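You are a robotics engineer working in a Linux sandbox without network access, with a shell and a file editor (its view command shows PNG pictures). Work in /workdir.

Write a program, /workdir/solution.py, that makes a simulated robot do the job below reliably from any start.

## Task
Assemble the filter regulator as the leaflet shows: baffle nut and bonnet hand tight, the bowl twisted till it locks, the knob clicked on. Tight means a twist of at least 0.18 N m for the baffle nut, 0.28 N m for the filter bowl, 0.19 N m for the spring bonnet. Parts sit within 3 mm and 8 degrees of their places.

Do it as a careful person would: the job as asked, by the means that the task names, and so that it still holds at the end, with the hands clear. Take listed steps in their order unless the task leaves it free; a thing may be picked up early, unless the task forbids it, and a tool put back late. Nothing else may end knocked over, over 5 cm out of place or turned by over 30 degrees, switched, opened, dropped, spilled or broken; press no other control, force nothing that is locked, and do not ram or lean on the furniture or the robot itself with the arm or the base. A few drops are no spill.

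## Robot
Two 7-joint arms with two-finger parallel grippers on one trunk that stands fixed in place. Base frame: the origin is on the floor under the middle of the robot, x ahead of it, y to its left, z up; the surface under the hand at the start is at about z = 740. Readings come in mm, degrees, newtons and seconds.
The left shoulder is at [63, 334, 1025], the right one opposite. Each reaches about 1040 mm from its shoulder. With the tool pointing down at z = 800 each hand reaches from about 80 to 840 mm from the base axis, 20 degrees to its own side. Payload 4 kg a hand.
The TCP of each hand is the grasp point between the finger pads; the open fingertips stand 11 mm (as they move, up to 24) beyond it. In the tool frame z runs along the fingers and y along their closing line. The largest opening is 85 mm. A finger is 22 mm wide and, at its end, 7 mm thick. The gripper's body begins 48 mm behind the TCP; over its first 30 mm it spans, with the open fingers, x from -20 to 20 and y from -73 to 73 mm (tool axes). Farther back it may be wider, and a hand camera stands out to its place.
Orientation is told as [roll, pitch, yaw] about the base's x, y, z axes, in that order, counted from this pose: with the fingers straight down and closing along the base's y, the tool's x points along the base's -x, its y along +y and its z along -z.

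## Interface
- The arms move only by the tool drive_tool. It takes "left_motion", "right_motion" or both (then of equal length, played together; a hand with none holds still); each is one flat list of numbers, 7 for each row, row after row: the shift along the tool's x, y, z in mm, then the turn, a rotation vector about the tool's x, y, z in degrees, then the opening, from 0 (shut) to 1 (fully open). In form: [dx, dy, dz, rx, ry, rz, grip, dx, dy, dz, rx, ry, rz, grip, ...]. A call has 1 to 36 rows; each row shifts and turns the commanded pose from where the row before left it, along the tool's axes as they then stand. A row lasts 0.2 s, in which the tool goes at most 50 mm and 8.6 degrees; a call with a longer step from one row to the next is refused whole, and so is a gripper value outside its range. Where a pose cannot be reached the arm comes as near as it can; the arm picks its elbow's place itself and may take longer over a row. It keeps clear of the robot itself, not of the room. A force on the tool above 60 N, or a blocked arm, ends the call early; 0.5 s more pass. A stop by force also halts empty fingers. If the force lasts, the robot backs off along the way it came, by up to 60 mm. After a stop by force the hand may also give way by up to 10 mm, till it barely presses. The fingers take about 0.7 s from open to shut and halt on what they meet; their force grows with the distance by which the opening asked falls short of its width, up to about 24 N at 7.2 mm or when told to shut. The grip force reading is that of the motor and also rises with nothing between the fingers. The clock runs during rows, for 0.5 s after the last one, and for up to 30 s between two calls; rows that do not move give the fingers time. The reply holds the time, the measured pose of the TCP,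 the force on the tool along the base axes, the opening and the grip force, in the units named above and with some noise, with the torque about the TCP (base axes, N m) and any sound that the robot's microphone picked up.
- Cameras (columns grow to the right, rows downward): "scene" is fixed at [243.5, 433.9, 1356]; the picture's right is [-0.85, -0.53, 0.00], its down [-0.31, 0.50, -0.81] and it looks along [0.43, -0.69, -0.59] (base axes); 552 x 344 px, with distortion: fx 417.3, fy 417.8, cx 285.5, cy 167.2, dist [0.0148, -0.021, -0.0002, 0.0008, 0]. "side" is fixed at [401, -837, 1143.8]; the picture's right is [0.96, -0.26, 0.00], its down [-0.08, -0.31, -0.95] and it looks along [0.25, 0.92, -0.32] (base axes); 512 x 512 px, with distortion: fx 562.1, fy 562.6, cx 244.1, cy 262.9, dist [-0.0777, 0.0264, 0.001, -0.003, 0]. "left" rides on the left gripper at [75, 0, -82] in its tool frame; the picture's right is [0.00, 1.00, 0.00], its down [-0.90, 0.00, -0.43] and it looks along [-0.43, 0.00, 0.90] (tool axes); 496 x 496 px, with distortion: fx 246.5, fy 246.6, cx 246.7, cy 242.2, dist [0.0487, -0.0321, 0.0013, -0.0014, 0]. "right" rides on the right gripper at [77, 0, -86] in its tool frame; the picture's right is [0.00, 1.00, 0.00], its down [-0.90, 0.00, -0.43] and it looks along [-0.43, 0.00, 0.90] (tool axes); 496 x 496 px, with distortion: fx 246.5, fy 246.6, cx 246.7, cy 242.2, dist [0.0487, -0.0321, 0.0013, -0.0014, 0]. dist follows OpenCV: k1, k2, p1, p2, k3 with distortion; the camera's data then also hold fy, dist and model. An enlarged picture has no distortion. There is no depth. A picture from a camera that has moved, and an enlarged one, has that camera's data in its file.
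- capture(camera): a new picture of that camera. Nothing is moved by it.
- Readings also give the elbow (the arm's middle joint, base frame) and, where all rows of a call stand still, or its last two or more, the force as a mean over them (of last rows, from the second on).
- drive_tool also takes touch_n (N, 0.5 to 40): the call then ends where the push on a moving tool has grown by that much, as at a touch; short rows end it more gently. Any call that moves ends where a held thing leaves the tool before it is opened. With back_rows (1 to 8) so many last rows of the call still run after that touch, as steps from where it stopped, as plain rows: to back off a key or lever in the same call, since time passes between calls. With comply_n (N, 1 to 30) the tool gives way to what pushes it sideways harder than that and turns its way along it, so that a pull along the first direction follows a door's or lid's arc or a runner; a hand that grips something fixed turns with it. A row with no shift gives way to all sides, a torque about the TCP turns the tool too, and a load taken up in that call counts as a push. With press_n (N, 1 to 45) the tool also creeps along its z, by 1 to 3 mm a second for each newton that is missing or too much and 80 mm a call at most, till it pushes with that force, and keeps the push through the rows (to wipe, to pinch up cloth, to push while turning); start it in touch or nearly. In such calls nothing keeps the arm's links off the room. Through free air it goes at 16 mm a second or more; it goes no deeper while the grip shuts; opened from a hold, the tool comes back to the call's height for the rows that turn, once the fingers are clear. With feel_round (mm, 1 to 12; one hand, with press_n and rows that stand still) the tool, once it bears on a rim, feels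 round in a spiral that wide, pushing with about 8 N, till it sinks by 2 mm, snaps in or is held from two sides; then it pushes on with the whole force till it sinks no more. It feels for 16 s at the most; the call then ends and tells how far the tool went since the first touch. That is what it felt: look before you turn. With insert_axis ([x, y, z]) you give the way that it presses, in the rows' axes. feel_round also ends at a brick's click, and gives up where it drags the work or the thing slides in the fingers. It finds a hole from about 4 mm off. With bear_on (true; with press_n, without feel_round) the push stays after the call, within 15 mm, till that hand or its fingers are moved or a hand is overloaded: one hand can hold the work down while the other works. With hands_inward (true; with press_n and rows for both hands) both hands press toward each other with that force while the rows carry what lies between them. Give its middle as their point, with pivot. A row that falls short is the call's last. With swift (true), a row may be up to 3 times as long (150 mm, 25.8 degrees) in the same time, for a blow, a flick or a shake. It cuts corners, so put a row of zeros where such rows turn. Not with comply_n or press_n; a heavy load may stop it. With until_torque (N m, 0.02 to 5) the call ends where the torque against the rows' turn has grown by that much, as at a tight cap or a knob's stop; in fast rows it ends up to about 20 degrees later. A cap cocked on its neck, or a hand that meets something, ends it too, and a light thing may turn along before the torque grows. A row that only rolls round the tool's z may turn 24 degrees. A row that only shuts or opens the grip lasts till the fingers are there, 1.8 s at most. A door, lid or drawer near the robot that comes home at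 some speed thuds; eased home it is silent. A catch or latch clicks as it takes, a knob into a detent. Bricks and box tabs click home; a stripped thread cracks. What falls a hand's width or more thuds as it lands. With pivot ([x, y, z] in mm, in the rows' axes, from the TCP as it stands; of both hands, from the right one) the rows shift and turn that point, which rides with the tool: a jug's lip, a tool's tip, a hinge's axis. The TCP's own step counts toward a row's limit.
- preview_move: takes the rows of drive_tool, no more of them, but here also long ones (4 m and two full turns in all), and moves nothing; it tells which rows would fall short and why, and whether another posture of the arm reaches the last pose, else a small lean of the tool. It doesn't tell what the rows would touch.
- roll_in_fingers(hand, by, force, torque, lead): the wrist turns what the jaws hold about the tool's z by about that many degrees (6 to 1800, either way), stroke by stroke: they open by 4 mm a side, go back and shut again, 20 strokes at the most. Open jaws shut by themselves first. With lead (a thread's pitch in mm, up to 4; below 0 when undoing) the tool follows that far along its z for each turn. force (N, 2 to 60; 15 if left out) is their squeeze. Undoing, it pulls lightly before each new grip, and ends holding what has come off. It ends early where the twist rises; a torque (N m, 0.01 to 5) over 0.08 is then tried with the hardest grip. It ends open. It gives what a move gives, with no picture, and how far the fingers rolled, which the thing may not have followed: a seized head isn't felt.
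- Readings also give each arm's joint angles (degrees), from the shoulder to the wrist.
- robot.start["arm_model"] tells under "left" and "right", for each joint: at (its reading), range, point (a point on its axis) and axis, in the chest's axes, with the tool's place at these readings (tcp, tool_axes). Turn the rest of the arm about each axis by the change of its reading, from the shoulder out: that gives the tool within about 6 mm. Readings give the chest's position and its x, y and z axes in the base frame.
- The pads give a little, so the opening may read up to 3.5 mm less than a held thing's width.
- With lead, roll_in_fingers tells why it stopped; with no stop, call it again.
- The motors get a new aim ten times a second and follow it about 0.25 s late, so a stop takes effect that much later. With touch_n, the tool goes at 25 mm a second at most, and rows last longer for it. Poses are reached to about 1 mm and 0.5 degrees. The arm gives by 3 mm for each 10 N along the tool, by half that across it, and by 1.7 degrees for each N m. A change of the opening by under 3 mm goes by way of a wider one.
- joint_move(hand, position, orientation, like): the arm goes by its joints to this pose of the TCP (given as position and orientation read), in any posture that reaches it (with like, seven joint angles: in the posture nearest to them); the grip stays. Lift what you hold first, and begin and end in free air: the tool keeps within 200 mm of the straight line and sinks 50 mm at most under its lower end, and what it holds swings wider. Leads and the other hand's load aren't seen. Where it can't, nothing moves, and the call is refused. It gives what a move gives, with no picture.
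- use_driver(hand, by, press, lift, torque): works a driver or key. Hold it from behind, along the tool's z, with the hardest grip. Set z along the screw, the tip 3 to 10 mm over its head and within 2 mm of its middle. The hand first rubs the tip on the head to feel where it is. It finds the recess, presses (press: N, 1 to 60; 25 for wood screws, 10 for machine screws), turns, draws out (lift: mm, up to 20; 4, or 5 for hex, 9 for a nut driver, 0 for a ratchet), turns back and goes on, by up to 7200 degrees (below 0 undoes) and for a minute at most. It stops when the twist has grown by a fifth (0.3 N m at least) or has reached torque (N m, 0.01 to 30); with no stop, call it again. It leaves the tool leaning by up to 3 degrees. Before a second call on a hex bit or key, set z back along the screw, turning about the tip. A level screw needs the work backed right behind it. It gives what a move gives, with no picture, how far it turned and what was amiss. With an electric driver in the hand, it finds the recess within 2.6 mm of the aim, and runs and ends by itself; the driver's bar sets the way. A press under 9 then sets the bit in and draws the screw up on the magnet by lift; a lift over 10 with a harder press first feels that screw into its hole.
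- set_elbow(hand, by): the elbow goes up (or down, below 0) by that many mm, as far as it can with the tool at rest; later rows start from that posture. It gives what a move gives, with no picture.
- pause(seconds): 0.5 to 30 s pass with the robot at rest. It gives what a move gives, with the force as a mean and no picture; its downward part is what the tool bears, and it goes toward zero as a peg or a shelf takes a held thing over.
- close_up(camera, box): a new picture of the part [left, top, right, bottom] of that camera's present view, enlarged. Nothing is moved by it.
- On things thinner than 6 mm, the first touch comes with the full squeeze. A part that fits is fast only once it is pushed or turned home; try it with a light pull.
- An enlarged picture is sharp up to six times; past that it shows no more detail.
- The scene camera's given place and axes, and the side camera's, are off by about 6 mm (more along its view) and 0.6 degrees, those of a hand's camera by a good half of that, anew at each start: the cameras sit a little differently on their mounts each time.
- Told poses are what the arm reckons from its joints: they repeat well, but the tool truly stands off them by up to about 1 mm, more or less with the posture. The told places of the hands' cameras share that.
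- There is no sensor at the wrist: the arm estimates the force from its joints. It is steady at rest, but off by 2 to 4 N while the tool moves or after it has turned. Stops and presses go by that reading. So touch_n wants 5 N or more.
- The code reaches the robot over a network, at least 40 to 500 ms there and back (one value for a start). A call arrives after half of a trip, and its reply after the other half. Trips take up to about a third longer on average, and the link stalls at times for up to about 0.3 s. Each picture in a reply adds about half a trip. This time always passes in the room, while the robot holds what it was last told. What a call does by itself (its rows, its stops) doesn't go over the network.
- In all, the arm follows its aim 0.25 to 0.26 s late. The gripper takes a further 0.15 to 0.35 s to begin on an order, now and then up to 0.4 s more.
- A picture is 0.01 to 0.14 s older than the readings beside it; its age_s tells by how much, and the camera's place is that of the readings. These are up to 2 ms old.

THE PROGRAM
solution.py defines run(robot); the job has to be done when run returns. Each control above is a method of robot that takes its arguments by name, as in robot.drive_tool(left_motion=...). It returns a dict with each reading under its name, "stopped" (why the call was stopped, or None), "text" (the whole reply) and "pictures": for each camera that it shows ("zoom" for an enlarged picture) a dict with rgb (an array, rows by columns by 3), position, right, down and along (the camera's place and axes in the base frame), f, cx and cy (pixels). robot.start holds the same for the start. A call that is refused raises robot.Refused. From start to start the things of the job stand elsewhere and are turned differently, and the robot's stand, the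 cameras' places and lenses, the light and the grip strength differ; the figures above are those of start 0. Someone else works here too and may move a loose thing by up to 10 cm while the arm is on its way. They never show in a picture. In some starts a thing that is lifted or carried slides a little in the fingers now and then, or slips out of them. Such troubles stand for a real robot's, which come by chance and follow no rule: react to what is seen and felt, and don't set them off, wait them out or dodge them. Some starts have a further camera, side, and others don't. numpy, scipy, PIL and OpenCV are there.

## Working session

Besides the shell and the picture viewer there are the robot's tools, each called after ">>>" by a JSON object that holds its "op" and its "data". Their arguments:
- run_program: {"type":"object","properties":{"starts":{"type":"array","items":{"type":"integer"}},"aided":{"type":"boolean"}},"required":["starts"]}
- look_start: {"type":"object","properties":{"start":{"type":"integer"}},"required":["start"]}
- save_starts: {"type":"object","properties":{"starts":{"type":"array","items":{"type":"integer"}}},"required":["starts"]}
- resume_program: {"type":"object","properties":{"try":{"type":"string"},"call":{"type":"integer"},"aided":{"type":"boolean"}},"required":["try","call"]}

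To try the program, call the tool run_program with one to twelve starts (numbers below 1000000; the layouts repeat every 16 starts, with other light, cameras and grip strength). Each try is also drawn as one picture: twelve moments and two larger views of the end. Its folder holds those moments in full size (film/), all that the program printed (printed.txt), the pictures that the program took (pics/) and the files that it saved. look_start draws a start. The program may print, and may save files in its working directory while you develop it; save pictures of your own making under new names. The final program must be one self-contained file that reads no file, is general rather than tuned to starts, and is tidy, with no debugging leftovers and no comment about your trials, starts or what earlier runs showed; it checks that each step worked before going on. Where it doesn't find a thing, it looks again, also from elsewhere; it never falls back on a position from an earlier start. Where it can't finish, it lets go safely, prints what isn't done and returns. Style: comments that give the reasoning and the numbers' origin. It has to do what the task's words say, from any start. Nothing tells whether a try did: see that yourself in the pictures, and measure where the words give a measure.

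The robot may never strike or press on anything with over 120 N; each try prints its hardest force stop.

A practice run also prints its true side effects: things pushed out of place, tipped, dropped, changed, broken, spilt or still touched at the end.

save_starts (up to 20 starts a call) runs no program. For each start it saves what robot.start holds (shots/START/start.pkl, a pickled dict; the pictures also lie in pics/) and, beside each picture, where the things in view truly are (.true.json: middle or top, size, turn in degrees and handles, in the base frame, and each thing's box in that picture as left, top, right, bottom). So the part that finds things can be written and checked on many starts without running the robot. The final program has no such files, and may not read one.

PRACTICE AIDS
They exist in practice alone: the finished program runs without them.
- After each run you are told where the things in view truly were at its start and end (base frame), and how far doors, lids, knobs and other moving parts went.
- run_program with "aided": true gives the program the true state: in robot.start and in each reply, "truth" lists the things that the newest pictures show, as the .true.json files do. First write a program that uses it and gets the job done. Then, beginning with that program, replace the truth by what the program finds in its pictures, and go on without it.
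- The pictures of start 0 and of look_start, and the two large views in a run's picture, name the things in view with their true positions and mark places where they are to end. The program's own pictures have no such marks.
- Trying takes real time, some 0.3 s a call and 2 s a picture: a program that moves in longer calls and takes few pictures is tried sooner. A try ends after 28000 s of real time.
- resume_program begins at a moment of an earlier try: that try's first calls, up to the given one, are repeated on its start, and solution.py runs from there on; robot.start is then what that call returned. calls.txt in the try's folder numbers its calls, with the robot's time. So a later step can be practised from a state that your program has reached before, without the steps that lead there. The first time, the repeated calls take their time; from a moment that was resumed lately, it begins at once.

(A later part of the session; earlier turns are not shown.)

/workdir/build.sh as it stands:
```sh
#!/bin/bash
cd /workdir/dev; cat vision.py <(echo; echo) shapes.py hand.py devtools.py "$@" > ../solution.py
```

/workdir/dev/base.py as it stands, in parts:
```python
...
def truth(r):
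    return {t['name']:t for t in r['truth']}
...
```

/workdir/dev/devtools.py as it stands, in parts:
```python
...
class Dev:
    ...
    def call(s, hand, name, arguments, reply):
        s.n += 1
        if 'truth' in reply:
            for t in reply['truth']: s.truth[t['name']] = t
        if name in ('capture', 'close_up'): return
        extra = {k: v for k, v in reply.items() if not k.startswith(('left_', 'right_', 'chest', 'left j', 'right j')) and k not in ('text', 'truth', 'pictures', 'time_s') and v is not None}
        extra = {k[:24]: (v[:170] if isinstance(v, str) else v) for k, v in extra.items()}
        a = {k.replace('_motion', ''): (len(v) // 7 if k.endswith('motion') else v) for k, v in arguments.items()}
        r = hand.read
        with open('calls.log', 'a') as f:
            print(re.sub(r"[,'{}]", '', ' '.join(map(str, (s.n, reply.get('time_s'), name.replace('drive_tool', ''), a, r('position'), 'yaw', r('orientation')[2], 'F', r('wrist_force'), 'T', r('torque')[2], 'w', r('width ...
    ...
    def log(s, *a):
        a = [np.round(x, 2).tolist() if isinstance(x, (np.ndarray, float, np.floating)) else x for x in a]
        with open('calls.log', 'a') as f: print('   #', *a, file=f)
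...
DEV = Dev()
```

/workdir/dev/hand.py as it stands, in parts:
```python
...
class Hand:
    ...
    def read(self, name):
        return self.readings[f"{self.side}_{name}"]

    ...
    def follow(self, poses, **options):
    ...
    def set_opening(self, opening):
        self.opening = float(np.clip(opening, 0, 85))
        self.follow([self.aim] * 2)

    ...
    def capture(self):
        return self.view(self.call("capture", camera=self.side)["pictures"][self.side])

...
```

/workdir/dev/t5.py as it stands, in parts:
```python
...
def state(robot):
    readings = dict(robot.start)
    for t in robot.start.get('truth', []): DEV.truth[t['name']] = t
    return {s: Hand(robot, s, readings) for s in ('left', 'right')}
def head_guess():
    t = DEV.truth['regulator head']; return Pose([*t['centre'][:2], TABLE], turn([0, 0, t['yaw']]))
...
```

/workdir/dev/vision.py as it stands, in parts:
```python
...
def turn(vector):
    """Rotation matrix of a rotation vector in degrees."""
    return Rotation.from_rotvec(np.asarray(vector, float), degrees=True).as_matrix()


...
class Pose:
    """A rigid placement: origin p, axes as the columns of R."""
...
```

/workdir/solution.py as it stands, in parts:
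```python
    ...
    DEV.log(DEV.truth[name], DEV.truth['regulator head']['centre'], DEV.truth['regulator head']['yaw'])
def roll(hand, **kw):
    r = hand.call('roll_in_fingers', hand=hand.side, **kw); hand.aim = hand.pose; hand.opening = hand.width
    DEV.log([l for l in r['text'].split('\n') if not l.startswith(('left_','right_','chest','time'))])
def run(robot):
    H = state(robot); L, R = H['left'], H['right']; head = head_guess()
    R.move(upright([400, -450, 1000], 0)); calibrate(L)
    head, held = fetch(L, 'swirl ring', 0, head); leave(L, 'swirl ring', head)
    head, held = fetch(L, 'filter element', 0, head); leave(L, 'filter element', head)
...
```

```bash
cd /workdir; R=$(ls -d runs/* | tail -1); tail -n +33 $R/calls.log | cut -c1-420
```

```text
30 40.2  left: 5 [573.7 24.5 881.0] yaw -0.1 F [-1.0 -1.1 -1.0] T -0.06 w 33.4 g 0 
   # {'name': 'filter element', 'centre': [574.0, 25.0, 801.0], 'size': [26.0, 26.0, 32.0], 'yaw': -79.0, 'tilt': 0, 'foot_top_z': [785.0, 817.0]} [606.0, 1.0, 783.0] -37.0
33 47.6  left: 32 [646.9 140.6 784.8] yaw -160.1 F [-0.9 -4.7 0.4] T 0.17 w 53.6 g 0 
   # baffle nut [648.16, 140.76, 740.03] 0.67
35 49.0  left: 3 [647.8 141.3 765.6] yaw -160.1 F [0.1 -4.2 -0.6] T 0.07 w 53.6 g 0 
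36 50.6  left: 2 [648.0 140.9 765.6] yaw -160.1 F [-0.2 -4.8 -0.8] T 0.11 w 32.7 g 32 
37 51.6  left: 2 [648.7 140.5 775.3] yaw -160.1 F [1.3 -5.2 -0.9] T 0.19 w 32.7 g 31 
38 54.6  left: 12 [573.4 24.6 862.5] yaw -160.1 F [1.3 -5.3 0.0] T 0.16 w 32.7 g 32 
   # held [0.06, 0.0, 25.57] [-1.43, -0.07, 24.96] [-0.79, -0.45, 57.29] 0.74
   # head [606.31, 0.45, 740.19] -37.33 0.7
40 56.3  left: 3 [576.0 25.2 858.6] yaw -160.1 F [0.0 -4.8 0.2] T 0.12 w 32.7 g 31 
41 57.3  left: 2 [576.0 25.3 855.0] yaw -160.1 F [0.3 -3.6 0.9] T 0.17 w 32.7 g 32 
   # off [-0.15, -0.22, -2.84]
42 58.8  left: 6 touch_n: 6 [575.8 25.2 850.4] yaw -160.1 F [-0.7 -0.8 0.2] T 0.05 w 32.7 g 31 stopped: "stopped in row 4 (left hand): the force on the tool changed by as much as was asked; the commanded pose now lies on the rows line as far along as the tool got" stopped in row 4 (left h: "the force on the tool changed by as much as was asked; the commanded pose now lies on the rows line as far along as the tool got
   # part bottom at [-0.09, 0.11, 85.24]
43 60.8  left: 7 press_n: 6 [575.1 24.1 847.4] yaw 149.8 F [-2.6 -0.7 5.1] T 0.07 w 32.7 g 31 
44 62.8  left: 7 press_n: 6 [574.6 23.6 847.1] yaw 99.8 F [-5.1 -1.0 6.0] T -0.06 w 32.7 g 31 
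45 64.8  left: 7 press_n: 6 [574.5 23.7 847.0] yaw 49.8 F [-5.7 1.0 6.6] T -0.25 w 32.7 g 31 
46 66.8  left: 7 press_n: 6 [574.3 24.3 846.8] yaw 0.2 F [-5.8 4.5 6.0] T -0.09 w 32.7 g 31 
48 99.2 roll_in_fingers hand: left by: 360 lead: 1.0 torque: 0.25 force: 20 [576.8 23.8 846.6] yaw 0.1 F [-1.5 3.6 -3.0] T -0.09 w 49.0 g 0 fingers rolled: 360.0 strokes: 3
   # ['fingers rolled: 360.0', 'strokes: 3']
   # {'name': 'baffle nut', 'centre': [577.0, 24.0, 826.0], 'size': [35.0, 33.0, 10.0], 'yaw': 36.0, 'tilt': 0, 'foot_top_z': [821.0, 831.0]}
50 131.8 roll_in_fingers hand: left by: 360 lead: 1.0 torque: 0.25 force: 20 [575.7 24.1 846.0] yaw 0.0 F [0.7 2.4 -2.8] T -0.23 w 49.0 g 0 fingers rolled: 360.0 strokes: 3
   # ['fingers rolled: 360.0', 'strokes: 3']
   # {'name': 'baffle nut', 'centre': [576.0, 24.0, 825.0], 'size': [35.0, 33.0, 10.0], 'yaw': 36.0, 'tilt': 0, 'foot_top_z': [820.0, 830.0]}
52 165.1 roll_in_fingers hand: left by: 360 lead: 1.0 torque: 0.25 force: 20 [575.9 24.4 845.9] yaw 0.2 F [-0.1 3.3 -1.1] T -0.18 w 49.0 g 0 fingers rolled: 360.0 strokes: 3
   # ['fingers rolled: 360.0', 'strokes: 3']
   # {'name': 'baffle nut', 'centre': [577.0, 24.0, 824.0], 'size': [35.0, 33.0, 10.0], 'yaw': 36.0, 'tilt': 0, 'foot_top_z': [819.0, 829.0]}
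54 166.7  left: 2 [575.9 24.4 845.9] yaw 0.2 F [0.1 3.1 -1.3] T -0.17 w 57.4 g 0 
55 168.3  left: 5 [575.8 23.9 905.9] yaw 0.2 F [-1.6 3.2 -1.6] T -0.28 w 57.4 g 0 
   # {'name': 'baffle nut', 'centre': [577.0, 24.0, 824.0], 'size': [35.0, 33.0, 10.0], 'yaw': 36.0, 'tilt': 0, 'foot_top_z': [819.0, 829.0]} [608.0, 0.0, 783.0] -38.0
```

```bash
cd /workdir; python3 - <<'E'
s=open('dev/t5.py').read()
s=s.replace("    readings = dict(robot.start)\n","    readings = dict(robot.start)\n    if 'left' not in robot.start['pictures']:\n        readings.update(robot.pause(seconds=0.5)); robot.start.update(readings); robot.start['pictures'] = {s: robot.capture(camera=s)['pictures'][s] for s in ('left', 'right')}\n")
s+='''
def roll(hand, **kw):
    r = hand.call('roll_in_fingers', hand=hand.side, **kw); hand.aim = hand.pose; hand.opening = hand.width
def tell(hand, *names):
    hand.call('close_up', camera='side', box=[200, 250, 400, 450])
    DEV.log(*[(n, DEV.truth[n]['centre'], DEV.truth[n]['yaw'], DEV.truth[n]['tilt'], DEV.truth[n]['foot_top_z']) for n in names + ('regulator head',)])
'''
open('dev/t5.py','w').write(s)
s=open('dev/devtools.py').read()
s=s.replace("        extra = {k[:24]: (v[:170]","        extra = {k[:24]: (v[:230]").replace("and v is not None}","and v is not None and not k.startswith('stopped in')}")
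s=s.replace("        a = {k.replace","        extra = {k: (v.replace('the force on the tool changed by as much as was asked; the commanded pose now lies on the rows', 'TOUCH')[:230] if isinstance(v, str) else v) for k, v in extra.items()}\n        a = {k.replace")
open('dev/devtools.py','w').write(s)
E
cat > dev/run.py <<'E'
def run(robot):
    H = state(robot); L, R = H['left'], H['right']; L.opening = 49
    for k in range(4):
        roll(L, by=360, lead=1.0, torque=0.25, force=20); tell(L, 'baffle nut')
E
./build.sh t5.py run.py
```

```text
(no output)
```

>>> {"op": "resume_program", "data": {"try": "008_start2", "call": 52, "aided": true}}

```text
start 2: the program ran to its end; ended at 302 s after 11 calls; force stops 0; side effects: none; picture: runs/009_start2/film.png
truly, at the start (base frame, mm): regulator head middle [606.0, 1.0, 783.0], turned -37.0 degrees; swirl ring middle [531.0, 192.0, 746.0], turned 70.0 degrees; filter element middle [522.0, 127.0, 756.0], turned -79.0 degrees; valve poppet middle [754.0, 155.0, 749.0], turned -89.0 degrees; diaphragm middle [753.0, -152.0, 748.0], turned 104.0 degrees; range spring middle [701.0, -134.0, 756.0], turned 104.0 degrees; baffle nut middle [647.0, 141.0, 745.0], turned -123.0 degrees; filter bowl middle [617.0, 222.0, 781.0], turned 172.0 degrees; spring bonnet middle [630.0, -196.0, 765.0], turned -52.0 degrees; setting knob middle [757.0, 62.0, 751.0], turned -133.0 degrees; switching valve middle [545.0, -448.0, 773.0], turned -90.0 degrees; switching valve middle [633.0, -448.0, 773.0], turned -90.0 degrees; switching valve middle [545.0, -512.0, 773.0], turned -90.0 degrees; switching valve middle [633.0, -512.0, 773.0], turned -90.0 degrees; blanking plate middle [730.0, -480.0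, 749.0], turned -90.0 degrees; seal plate middle [520.0, -606.0, 752.0], turned -90.0 degrees
truly, at the end (base frame, mm): regulator head middle [539.0, 42.0, 783.0], turned 156.0 degrees; swirl ring middle [576.0, 25.0, 782.0], turned -93.0 degrees; filter element middle [576.0, 25.0, 801.0], turned 114.0 degrees; valve poppet middle [754.0, 155.0, 749.0], turned -89.0 degrees; diaphragm middle [753.0, -152.0, 748.0], turned 104.0 degrees; range spring middle [701.0, -134.0, 756.0], turned 104.0 degrees; baffle nut middle [576.0, 25.0, 822.0], turned 38.0 degrees; filter bowl middle [617.0, 222.0, 781.0], turned 172.0 degrees; spring bonnet middle [630.0, -196.0, 765.0], turned -52.0 degrees; setting knob middle [757.0, 62.0, 751.0], turned -133.0 degrees; switching valve middle [545.0, -448.0, 773.0], turned -90.0 degrees; switching valve middle [545.0, -512.0, 773.0], turned -90.0 degrees; seal plate middle [520.0, -606.0, 752.0], turned -90.0 degrees; regulator leaflet middle [897.0, 74.0, 873.0], turned -90.0 degrees; switching valve middle [633.0, -448.0, 773.0], turned -90.0 degrees; switching valve middle [633.0, -512.0, 773.0], turned -90.0 degrees
```

```bash
cd /workdir; R=$(ls -d runs/* | tail -1); cat $R/calls.log | cut -c1-520
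```

```text
1 199.9 roll_in_fingers hand: left by: 360 lead: 1.0 torque: 0.25 force: 20 [575.9 24.7 845.2] yaw 0.2 F [-1.0 3.6 -2.0] T -0.27 w 49.0 g 0 fingers rolled: 360.0 strokes: 3
   # ('baffle nut', [577.0, 24.0, 823.0], 37.0, 0, [818.0, 828.0]) ('regulator head', [608.0, 0.0, 783.0], -38.0, 0, [740.0, 827.0])
3 233.2 roll_in_fingers hand: left by: 360 lead: 1.0 torque: 0.25 force: 20 [575.5 25.3 843.6] yaw -0.1 F [-0.3 3.9 -1.3] T -0.11 w 49.0 g 0 fingers rolled: 360.0 strokes: 3
   # ('baffle nut', [576.0, 25.0, 822.0], 36.0, 0, [817.0, 827.0]) ('regulator head', [608.0, 0.0, 783.0], -38.0, 0, [740.0, 827.0])
5 267.4 roll_in_fingers hand: left by: 360 lead: 1.0 torque: 0.25 force: 20 [576.5 26.3 844.0] yaw 0.0 F [0.1 1.8 -0.8] T -0.2 w 49.0 g 0 fingers rolled: 360.0 strokes: 3
   # ('baffle nut', [577.0, 25.0, 822.0], 37.0, 0, [817.0, 827.0]) ('regulator head', [542.0, 45.0, 783.0], 151.0, 0, [740.0, 827.0])
7 302.2 roll_in_fingers hand: left by: 360 lead: 1.0 torque: 0.25 force: 20 [575.4 25.7 844.4] yaw 0.5 F [0.0 1.3 -2.0] T -0.22 w 50.2 g 0 fingers rolled: 360.0 strokes: 3
   # ('baffle nut', [576.0, 25.0, 822.0], 38.0, 0, [817.0, 827.0]) ('regulator head', [539.0, 42.0, 783.0], 156.0, 0, [740.0, 827.0])
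```

```bash
cd /workdir; tail -12 runs/009_start2/calls.txt; cat > dev/run.py <<'E'
def twist(hand, by, step=10, **kw):
    n = int(np.ceil(abs(by) / step))
    poses = [Pose(hand.aim.p, turn([0, 0, -by * k / n]) @ hand.aim.R) for k in range(1, n + 1)]
    return hand.follow(poses + poses[-1:] * kw.pop('rest', 0), **kw)
def run(robot):
    H = state(robot); L, R = H['left'], H['right']; L.opening = 49
    roll(L, by=360, lead=1.0, torque=0.25, force=20); roll(L, by=360, lead=1.0, torque=0.25, force=20)
    tell(L, 'baffle nut')
    twist(L, -280, 20, rest=2); L.set_opening(0); L.follow([L.aim] * 5, press_n=10)
    for k in range(14):
        twist(L, 20, 5, press_n=10, rest=2)
        if k > 6: tell(L, 'baffle nut')
    L.set_opening(45); L.call('pause', seconds=0.5)
E
./build.sh t5.py run.py
```

```text
52 165.1 s roll_in_fingers
53 166.2 s pause
54 166.3 s capture
55 166.5 s capture
56 199.9 s roll_in_fingers
57 200.0 s close_up
58 233.2 s roll_in_fingers
59 233.3 s close_up
60 267.4 s roll_in_fingers
61 267.6 s close_up
62 302.2 s roll_in_fingers
63 302.3 s close_up
```

>>> {"op": "resume_program", "data": {"try": "008_start2", "call": 52, "aided": true}}

```text
start 2: the program ran to its end; ended at 271 s after 32 calls; force stops 0; side effects: none; picture: runs/010_start2/film.png
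truly, at the start (base frame, mm): regulator head middle [606.0, 1.0, 783.0], turned -37.0 degrees; swirl ring middle [531.0, 192.0, 746.0], turned 70.0 degrees; filter element middle [522.0, 127.0, 756.0], turned -79.0 degrees; valve poppet middle [754.0, 155.0, 749.0], turned -89.0 degrees; diaphragm middle [753.0, -152.0, 748.0], turned 104.0 degrees; range spring middle [701.0, -134.0, 756.0], turned 104.0 degrees; baffle nut middle [647.0, 141.0, 745.0], turned -123.0 degrees; filter bowl middle [617.0, 222.0, 781.0], turned 172.0 degrees; spring bonnet middle [630.0, -196.0, 765.0], turned -52.0 degrees; setting knob middle [757.0, 62.0, 751.0], turned -133.0 degrees; switching valve middle [545.0, -448.0, 773.0], turned -90.0 degrees; switching valve middle [633.0, -448.0, 773.0], turned -90.0 degrees; switching valve middle [545.0, -512.0, 773.0], turned -90.0 degrees; switching valve middle [633.0, -512.0, 773.0], turned -90.0 degrees; blanking plate middle [730.0, -480.0, 749.0], turned -90.0 degrees; seal plate middle [520.0, -606.0, 752.0], turned -90.0 degrees
truly, at the end (base frame, mm): regulator head middle [582.0, -16.0, 783.0], turned -83.0 degrees; swirl ring middle [577.0, 23.0, 782.0], turned 28.0 degrees; filter element middle [577.0, 24.0, 801.0], turned -125.0 degrees; valve poppet middle [754.0, 155.0, 749.0], turned -89.0 degrees; diaphragm middle [753.0, -152.0, 748.0], turned 104.0 degrees; range spring middle [701.0, -134.0, 756.0], turned 104.0 degrees; baffle nut middle [577.0, 23.0, 822.0], turned 148.0 degrees; filter bowl middle [617.0, 222.0, 781.0], turned 172.0 degrees; spring bonnet middle [630.0, -196.0, 765.0], turned -52.0 degrees; setting knob middle [757.0, 62.0, 751.0], turned -133.0 degrees; switching valve middle [545.0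, -448.0, 773.0], turned -90.0 degrees; switching valve middle [545.0, -512.0, 773.0], turned -90.0 degrees; regulator leaflet middle [897.0, 74.0, 873.0], turned -90.0 degrees; seal plate middle [520.0, -606.0, 752.0], turned -90.0 degrees; switching valve middle [633.0, -448.0, 773.0], turned -90.0 degrees; switching valve middle [633.0, -512.0, 773.0], turned -90.0 degrees
```

```bash
cd /workdir; R=$(ls -d runs/* | tail -1); cat $R/calls.log | cut -c1-320
```

```text
1 200.0 roll_in_fingers hand: left by: 360 lead: 1.0 torque: 0.25 force: 20 [576.2 24.6 845.5] yaw 0.2 F [-0.6 3.4 -2.1] T -0.29 w 49.0 g 0 fingers rolled: 360.0 strokes: 3
2 233.2 roll_in_fingers hand: left by: 360 lead: 1.0 torque: 0.25 force: 20 [575.9 26.0 846.4] yaw 0.4 F [-0.3 4.3 -1.7] T -0.11 w 50.2 g 0 fingers rolled: 360.0 strokes: 3
   # ('baffle nut', [577.0, 26.0, 822.0], 37.0, 0, [817.0, 827.0]) ('regulator head', [608.0, 1.0, 783.0], -38.0, 0, [740.0, 827.0])
4 238.6  left: 16 [575.8 25.8 845.7] yaw -79.5 F [-1.4 0.8 -0.9] T 0.08 w 50.2 g 0 
5 240.2  left: 2 [576.2 25.9 846.4] yaw -79.5 F [0.9 1.7 -0.9] T 0.05 w 33.8 g 31 
6 241.8  left: 5 press_n: 10 [576.2 26.0 846.3] yaw -79.5 F [-2.6 3.3 10.0] T 0.04 w 33.8 g 32 
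7 243.6  left: 6 press_n: 10 [576.3 25.8 846.0] yaw -99.5 F [-0.7 2.3 9.3] T -0.07 w 33.8 g 32 
8 245.4  left: 6 press_n: 10 [576.3 25.6 845.6] yaw -119.5 F [-0.6 0.4 8.9] T -0.09 w 33.8 g 31 
9 247.2  left: 6 press_n: 10 [576.4 25.5 845.2] yaw -139.6 F [-0.2 0.5 10.0] T -0.12 w 33.8 g 31 
10 249.0  left: 6 press_n: 10 [576.4 25.4 845.0] yaw -159.6 F [-0.5 0.5 11.2] T 0.07 w 33.4 g 32 
11 250.8  left: 6 press_n: 10 [576.6 25.2 844.1] yaw -179.8 F [-1.0 0.7 8.9] T 0.04 w 33.1 g 31 
12 252.6  left: 6 press_n: 10 [576.5 25.0 843.8] yaw 160.2 F [-2.5 0.3 10.9] T 0.03 w 33.1 g 32 
13 254.4  left: 6 press_n: 10 [576.2 24.8 843.4] yaw 140.5 F [-1.2 0.6 9.9] T -0.11 w 33.1 g 32 
14 256.3  left: 6 press_n: 10 [576.0 24.7 843.1] yaw 120.3 F [-0.8 -0.6 9.5] T -0.09 w 33.1 g 31 
   # ('baffle nut', [576.0, 25.0, 822.0], -131.0, 0, [817.0, 827.0]) ('regulator head', [608.0, 1.0, 783.0], -38.0, 0, [740.0, 827.0])
16 258.2  left: 6 press_n: 10 [575.8 24.7 842.9] yaw 100.8 F [-2.1 0.8 9.6] T 0.14 w 33.1 g 32 
   # ('baffle nut', [576.0, 25.0, 822.0], -150.0, 0, [817.0, 827.0]) ('regulator head', [608.0, 1.0, 783.0], -38.0, 0, [740.0, 827.0])
18 260.2  left: 6 press_n: 10 [575.6 24.3 842.1] yaw 81.0 F [-2.5 1.4 9.9] T 0.38 w 33.4 g 31 
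   # ('baffle nut', [576.0, 25.0, 822.0], -167.0, 0, [817.0, 827.0]) ('regulator head', [607.0, -1.0, 783.0], -40.0, 0, [740.0, 827.0])
20 262.2  left: 6 press_n: 10 [575.5 24.3 838.8] yaw 60.6 F [-1.9 0.5 9.1] T 0.02 w 34.6 g 31 
   # ('baffle nut', [576.0, 25.0, 822.0], -168.0, 0, [817.0, 827.0]) ('regulator head', [607.0, -1.0, 783.0], -41.0, 0, [740.0, 827.0])
22 264.1  left: 6 press_n: 10 [575.3 23.8 836.3] yaw 40.7 F [-2.9 2.1 9.9] T 0.26 w 33.1 g 31 
   # ('baffle nut', [576.0, 24.0, 822.0], -173.0, 0, [817.0, 827.0]) ('regulator head', [605.0, -4.0, 783.0], -45.0, 0, [740.0, 827.0])
24 266.1  left: 6 press_n: 10 [575.7 23.3 836.0] yaw 21.0 F [-1.2 2.4 10.6] T 0.18 w 33.1 g 31 
   # ('baffle nut', [577.0, 24.0, 822.0], 168.0, 0, [817.0, 827.0]) ('regulator head', [595.0, -12.0, 783.0], -64.0, 0, [740.0, 827.0])
26 268.0  left: 6 press_n: 10 [575.8 23.5 835.8] yaw 0.7 F [-3.2 3.6 9.8] T 0.13 w 33.1 g 31 
   # ('baffle nut', [577.0, 23.0, 822.0], 148.0, 0, [817.0, 827.0]) ('regulator head', [582.0, -16.0, 783.0], -83.0, 0, [740.0, 827.0])
28 270.0  left: 2 [576.0 23.6 835.6] yaw 0.7 F [-1.1 3.1 -1.8] T -0.12 w 44.8 g 0 
29 271.1 pause seconds: 0.5 [576.0 23.6 835.6] yaw 0.7 F [-1.2 3.3 -2.4] T -0.1 w 44.8 g 0 
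```

```bash
cd /workdir && ls && cat build.sh && cat dev/vision.py
```

```text
build.sh
dev
mont.py
pics
runs
shots
solution.py
start0
#!/bin/bash
cd /workdir/dev; cat vision.py <(echo; echo) shapes.py hand.py devtools.py "$@" > ../solution.py
import cv2
import numpy as np
from scipy.optimize import least_squares
from scipy.spatial.transform import Rotation

X, Y, Z = np.eye(3)


def turn(vector):
    """Rotation matrix of a rotation vector in degrees."""
    return Rotation.from_rotvec(np.asarray(vector, float), degrees=True).as_matrix()


def unit(v):
    return v / (np.linalg.norm(v, axis=-1, keepdims=True) + 1e-12)


class Pose:
    """A rigid placement: origin p, axes as the columns of R."""

    def __init__(self, p=(0, 0, 0), R=None):
        self.p = np.array(p, float)
        self.R = np.eye(3) if R is None else np.array(R, float)

    def __mul__(self, other):
        return Pose(self.p + self.R @ other.p, self.R @ other.R)

    def inverse(self):
        return Pose(-self.R.T @ self.p, self.R.T)

    def out(self, points):
        return np.asarray(points, float) @ self.R.T + self.p

    def into(self, points):
        return (np.asarray(points, float) - self.p) @ self.R

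    def moved(self, shift):
        return Pose(self.p + shift, self.R)


class Turned:
    """A solid of revolution, from its outline (radius, height)."""
    CELL = 0.1

    def __init__(self, outline, rims=None, flanks=None, solid=True):
        self.outline = np.array(outline, float)
        pairs = list(zip(outline, outline[1:] + outline[:1]))
        self.rims = [v for v in outline if v[0] > 0] if rims is None else rims
        self.flanks = [(a, b) for a, b in pairs if b[1] - a[1] > 2] if flanks is None else flanks
        self.low = self.outline[:, 1].min() - 1
        cells = np.round((self.outline - [0, self.low]) / self.CELL).astype(np.int32)
        mask = np.zeros(cells.max(0)[::-1] + 10, np.uint8)
        if solid:
            cv2.fillPoly(mask, [cells], 1)
        self.mask = cv2.erode(mask, np.ones((5, 5), np.uint8)) > 0

    def inside(self, P):
        i = np.clip((P[..., 2] - self.low) / self.CELL, 0, self.mask.shape[0] - 1).astype(int)
        j = np.minimum(np.hypot(P[..., 0], P[..., 1]) / self.CELL, self.mask.shape[1] - 1).astype(int)
        return self.mask[i, j]

    def edges(self, eye, gap):
        points, tangents = [], []
        for r, z in self.rims:
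            a = np.linspace(0, 2 * np.pi, max(16, int(2 * np.pi * r / gap)), endpoint=False)
            points.append(np.stack([r * np.cos(a), r * np.sin(a), z + 0 * a], 1))
            tangents.append(np.stack([-np.sin(a), np.cos(a), 0 * a], 1))
        for (r0, z0), (r1, z1) in self.flanks:
            c = (r0 + (r1 - r0) * (eye[2] - z0) / (z1 - z0)) / max(np.hypot(*eye[:2]), 1e-6)
            if abs(c) < 0.98:
                for a in np.arctan2(eye[1], eye[0]) + np.array([-1, 1]) * np.arccos(c):
                    p, t = line([r0 * np.cos(a), r0 * np.sin(a), z0], [r1 * np.cos(a), r1 * np.sin(a), z1], gap)
                    points.append(p)
                    tangents.append(t)
        return np.vstack(points + [np.zeros((0, 3))]), np.vstack(tangents + [np.zeros((0, 3))])


def line(a, b, gap):
    a, b = np.array(a, float), np.array(b, float)
    n = max(2, int(np.linalg.norm(b - a) / gap))
    return a + (np.arange(n)[:, None] + 0.5) / n * (b - a), np.tile(unit(b - a), (n, 1))


class Block:
    def __init__(self, low, high, lines=()):
        self.low, self.high, self.lines = np.minimum(low, high), np.maximum(low, high), lines

    def inside(self, P):
        return ((P > self.low + 0.2) & (P < self.high - 0.2)).all(-1)

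    def edges(self, eye, gap):
        found = [line(a, b, gap) for a, b in self.lines] + [(np.zeros((0, 3)),) * 2]
        return np.vstack([f[0] for f in found]), np.vstack([f[1] for f in found])


class Body:
    def __init__(self, *pieces):
        self.pieces = [(shape, np.array(offset, float)) for shape, offset in pieces]

    def inside(self, P):
        return np.any([shape.inside(P - offset) for shape, offset in self.pieces], 0)

    def edges(self, eye, gap):
        found = [(shape.edges(eye - offset, gap), offset) for shape, offset in self.pieces]
        return np.vstack([p + offset for (p, _), offset in found]), np.vstack([t for (_, t), _ in found])


def told_pose(picture):
    u, _, vt = np.linalg.svd(np.stack([picture[k] for k in ("right", "down", "along")], 1))
    return Pose(picture["position"], u @ vt)


class View:
    def __init__(self, picture, tool, mount):
        self.tool, self.eye = tool, tool * mount
        self.f = np.array([picture["f"], picture.get("fy", picture["f"])], float)
        self.centre = np.array([picture["cx"], picture["cy"]], float)
        self.dist = np.array(picture["dist"], float) if "dist" in picture else None
        self.rgb = picture["rgb"]
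        self.size = np.array(self.rgb.shape[1::-1])
        self.tone = cv2.GaussianBlur(np.sqrt(self.rgb.astype(np.float32) + 4), (0, 0), 0.9)
        self.gx = cv2.Sobel(self.tone, -1, 1, 0) / 8
        self.gy = cv2.Sobel(self.tone, -1, 0, 1) / 8
        self.grain = float(np.percentile(np.linalg.norm(self.gx[::2, ::2], axis=2), 40)) + 0.01

    def project(self, P, eye=None):
        q = (eye or self.eye).into(P)
        xy = q[..., :2] / np.maximum(q[..., 2:], 1.0)
        if self.dist is not None:
            k1, k2, p1, p2, k3 = self.dist
            x, y = xy[..., 0], xy[..., 1]
            r2 = np.minimum(x * x + y * y, 2.5)
            g = 1 + r2 * (k1 + r2 * (k2 + r2 * k3))
            xy = np.stack([x * g + 2 * p1 * x * y + p2 * (r2 + 2 * x * x),
                           y * g + p1 * (r2 + 2 * y * y) + 2 * p2 * x * y], -1)
        return self.centre + self.f * xy

    def within(self, uv, margin=0):
        return ((uv >= margin) & (uv <= self.size - 1 - margin)).all(-1)

    def scale(self, point):
        return self.f[0] / self.eye.into(point)[2]


def sample(image, uv):
    flat = uv.reshape(-1, 2).astype(np.float32)
    n = len(flat)
    flat = np.vstack([flat, np.zeros((-n % 1024 + 1024, 2), np.float32)]).reshape(-1, 1024, 2)
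    out = cv2.remap(image, flat, None, cv2.INTER_LINEAR, borderMode=cv2.BORDER_REPLICATE)
    return out.reshape(-1, *image.shape[2:])[:n].reshape(uv.shape[:-1] + image.shape[2:])


RAY_STEPS = np.r_[0.7:8:0.7, 8:40:1.5, 40:130:3.0]


def hidden(P, eye, solids):
    rays = P[:, None] + RAY_STEPS[:, None] * unit(eye - P)[:, None]
    out = np.zeros(len(P), bool)
    for shape, pose in solids:
        out |= shape.inside(pose.into(rays)).any(1)
    return out


def seen_edges(view, eye, shape, pose, others):
    gap = max(0.5, 4 / view.scale(pose.p))
    P, T = shape.edges(pose.into(eye.p), gap)
    keep = view.within(view.project(pose.out(P), eye), 4)
    P, T = P[keep], T[keep]
    keep = ~hidden(pose.out(P), eye.p, [(shape, pose)] + list(others))
    P, T = P[keep], T[keep]
    uv = view.project(pose.out(P), eye)
    along = unit(view.project(pose.out(P + 0.05 * T), eye) - uv)
    return P, uv, along[:, ::-1] * [1, -1]


def edge_strength(view, uv, normal):
    g = sample(view.gx, uv) * normal[..., :1] + sample(view.gy, uv) * normal[..., 1:]
    return np.linalg.norm(g, axis=-1)


def nearest_edges(view, uv, normal, span):
    s = np.arange(-np.ceil(span) - 1, np.ceil(span) + 1.1, 0.5)
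    along = normal[:, ::-1] * [1, -1]
    strip = uv[:, None] + s[:, None] * normal[:, None]
    g = sum(sample(view.gx, strip + k * along[:, None]) * normal[:, None, :1]
            + sample(view.gy, strip + k * along[:, None]) * normal[:, None, 1:] for k in (-1.5, 0, 1.5))
    m = np.linalg.norm(g, axis=-1) / 3
    mid = m[:, 1:-1]
    trust = np.clip((mid / view.grain - 1.8) / 4, 0, 1) * (mid >= m[:, :-2]) * (mid > m[:, 2:])
    k = np.argmax(trust * mid ** 0.25 * np.exp(-(s[1:-1] / span) ** 2), 1)
    i = np.arange(len(uv))
    a, b, c = m[i, k], m[i, k + 1], m[i, k + 2]
    return s[k + 1] + 0.25 * np.clip((a - c) / np.minimum(a - 2 * b + c, -1e-9), -1, 1), trust[i, k]


def refine(scene, x, spread, spans=(1.5, 0.8, 0.5, 0.4)):
    """scene(x) -> [(view, eye, shape, pose, others)]"""
    x0 = x = np.array(x, float)
    for span in spans:
        terms = []
        for view, eye, shape, pose, others in scene(x):
            P, uv, normal = seen_edges(view, eye, shape, pose, others)
            k = view.scale(pose.p)
            offset, trust = nearest_edges(view, uv, normal, max(1.5, span * k))
            terms.append((P, uv + offset[:, None] * normal, normal, trust, max(0.4, 0.3 * span * k)))

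        def misfit(x):
            return np.concatenate([((view.project(pose.out(P), eye) - goal) * normal).sum(1) / soft
                                   for (view, eye, _, pose, _), (P, goal, normal, _, soft) in zip(scene(x), terms)])
        trust = np.concatenate([t[3] for t in terms])
        r = misfit(x)
        J = np.stack([(misfit(x + 0.01 * e) - r) / 0.01 for e in np.eye(len(x))], 1)
        step = np.zeros(len(x))
        for _ in range(6):
            w = trust / (1 + (r + J @ step) ** 2) ** 2
            prior = 1 / np.asarray(spread, float) ** 2
            step = np.linalg.solve((J.T * w) @ J + np.diag(prior), -(J.T * w) @ r - prior * (x - x0))
        x = x + step
    good = (np.abs(r + J @ step) < 1.5) & (trust > 0.1)
    return x, good.mean() if len(good) > 20 else 0.0


def search(view, shape, pose, others, shifts, eye=None):
    """Mean edge response for each of the shifts (world axes) of the shape."""
    eye = eye or view.eye
    P, _, normal = seen_edges(view, eye, shape, pose, others)
    if len(P) < 20:
        return np.zeros(len(shifts))
    pick = np.linspace(0, len(P) - 1, min(len(P), 300)).astype(int)
    P, normal = pose.out(P[pick]), normal[pick]
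    scores = []
    for chunk in np.array_split(shifts, len(shifts) // 500 + 1):
        uv = view.project(P + chunk[:, None], eye)
        strength = edge_strength(view, uv, normal[None]) * view.within(uv)
        scores.append(np.tanh(strength / (8 * view.grain)).mean(1))
    return np.concatenate(scores)


def grid(step, *reach):
    axes = [np.arange(-np.ceil(r / step), np.ceil(r / step) + 1) * step for r in reach]
    return np.stack(np.meshgrid(*axes, indexing="ij"), -1).reshape(-1, len(reach))
```

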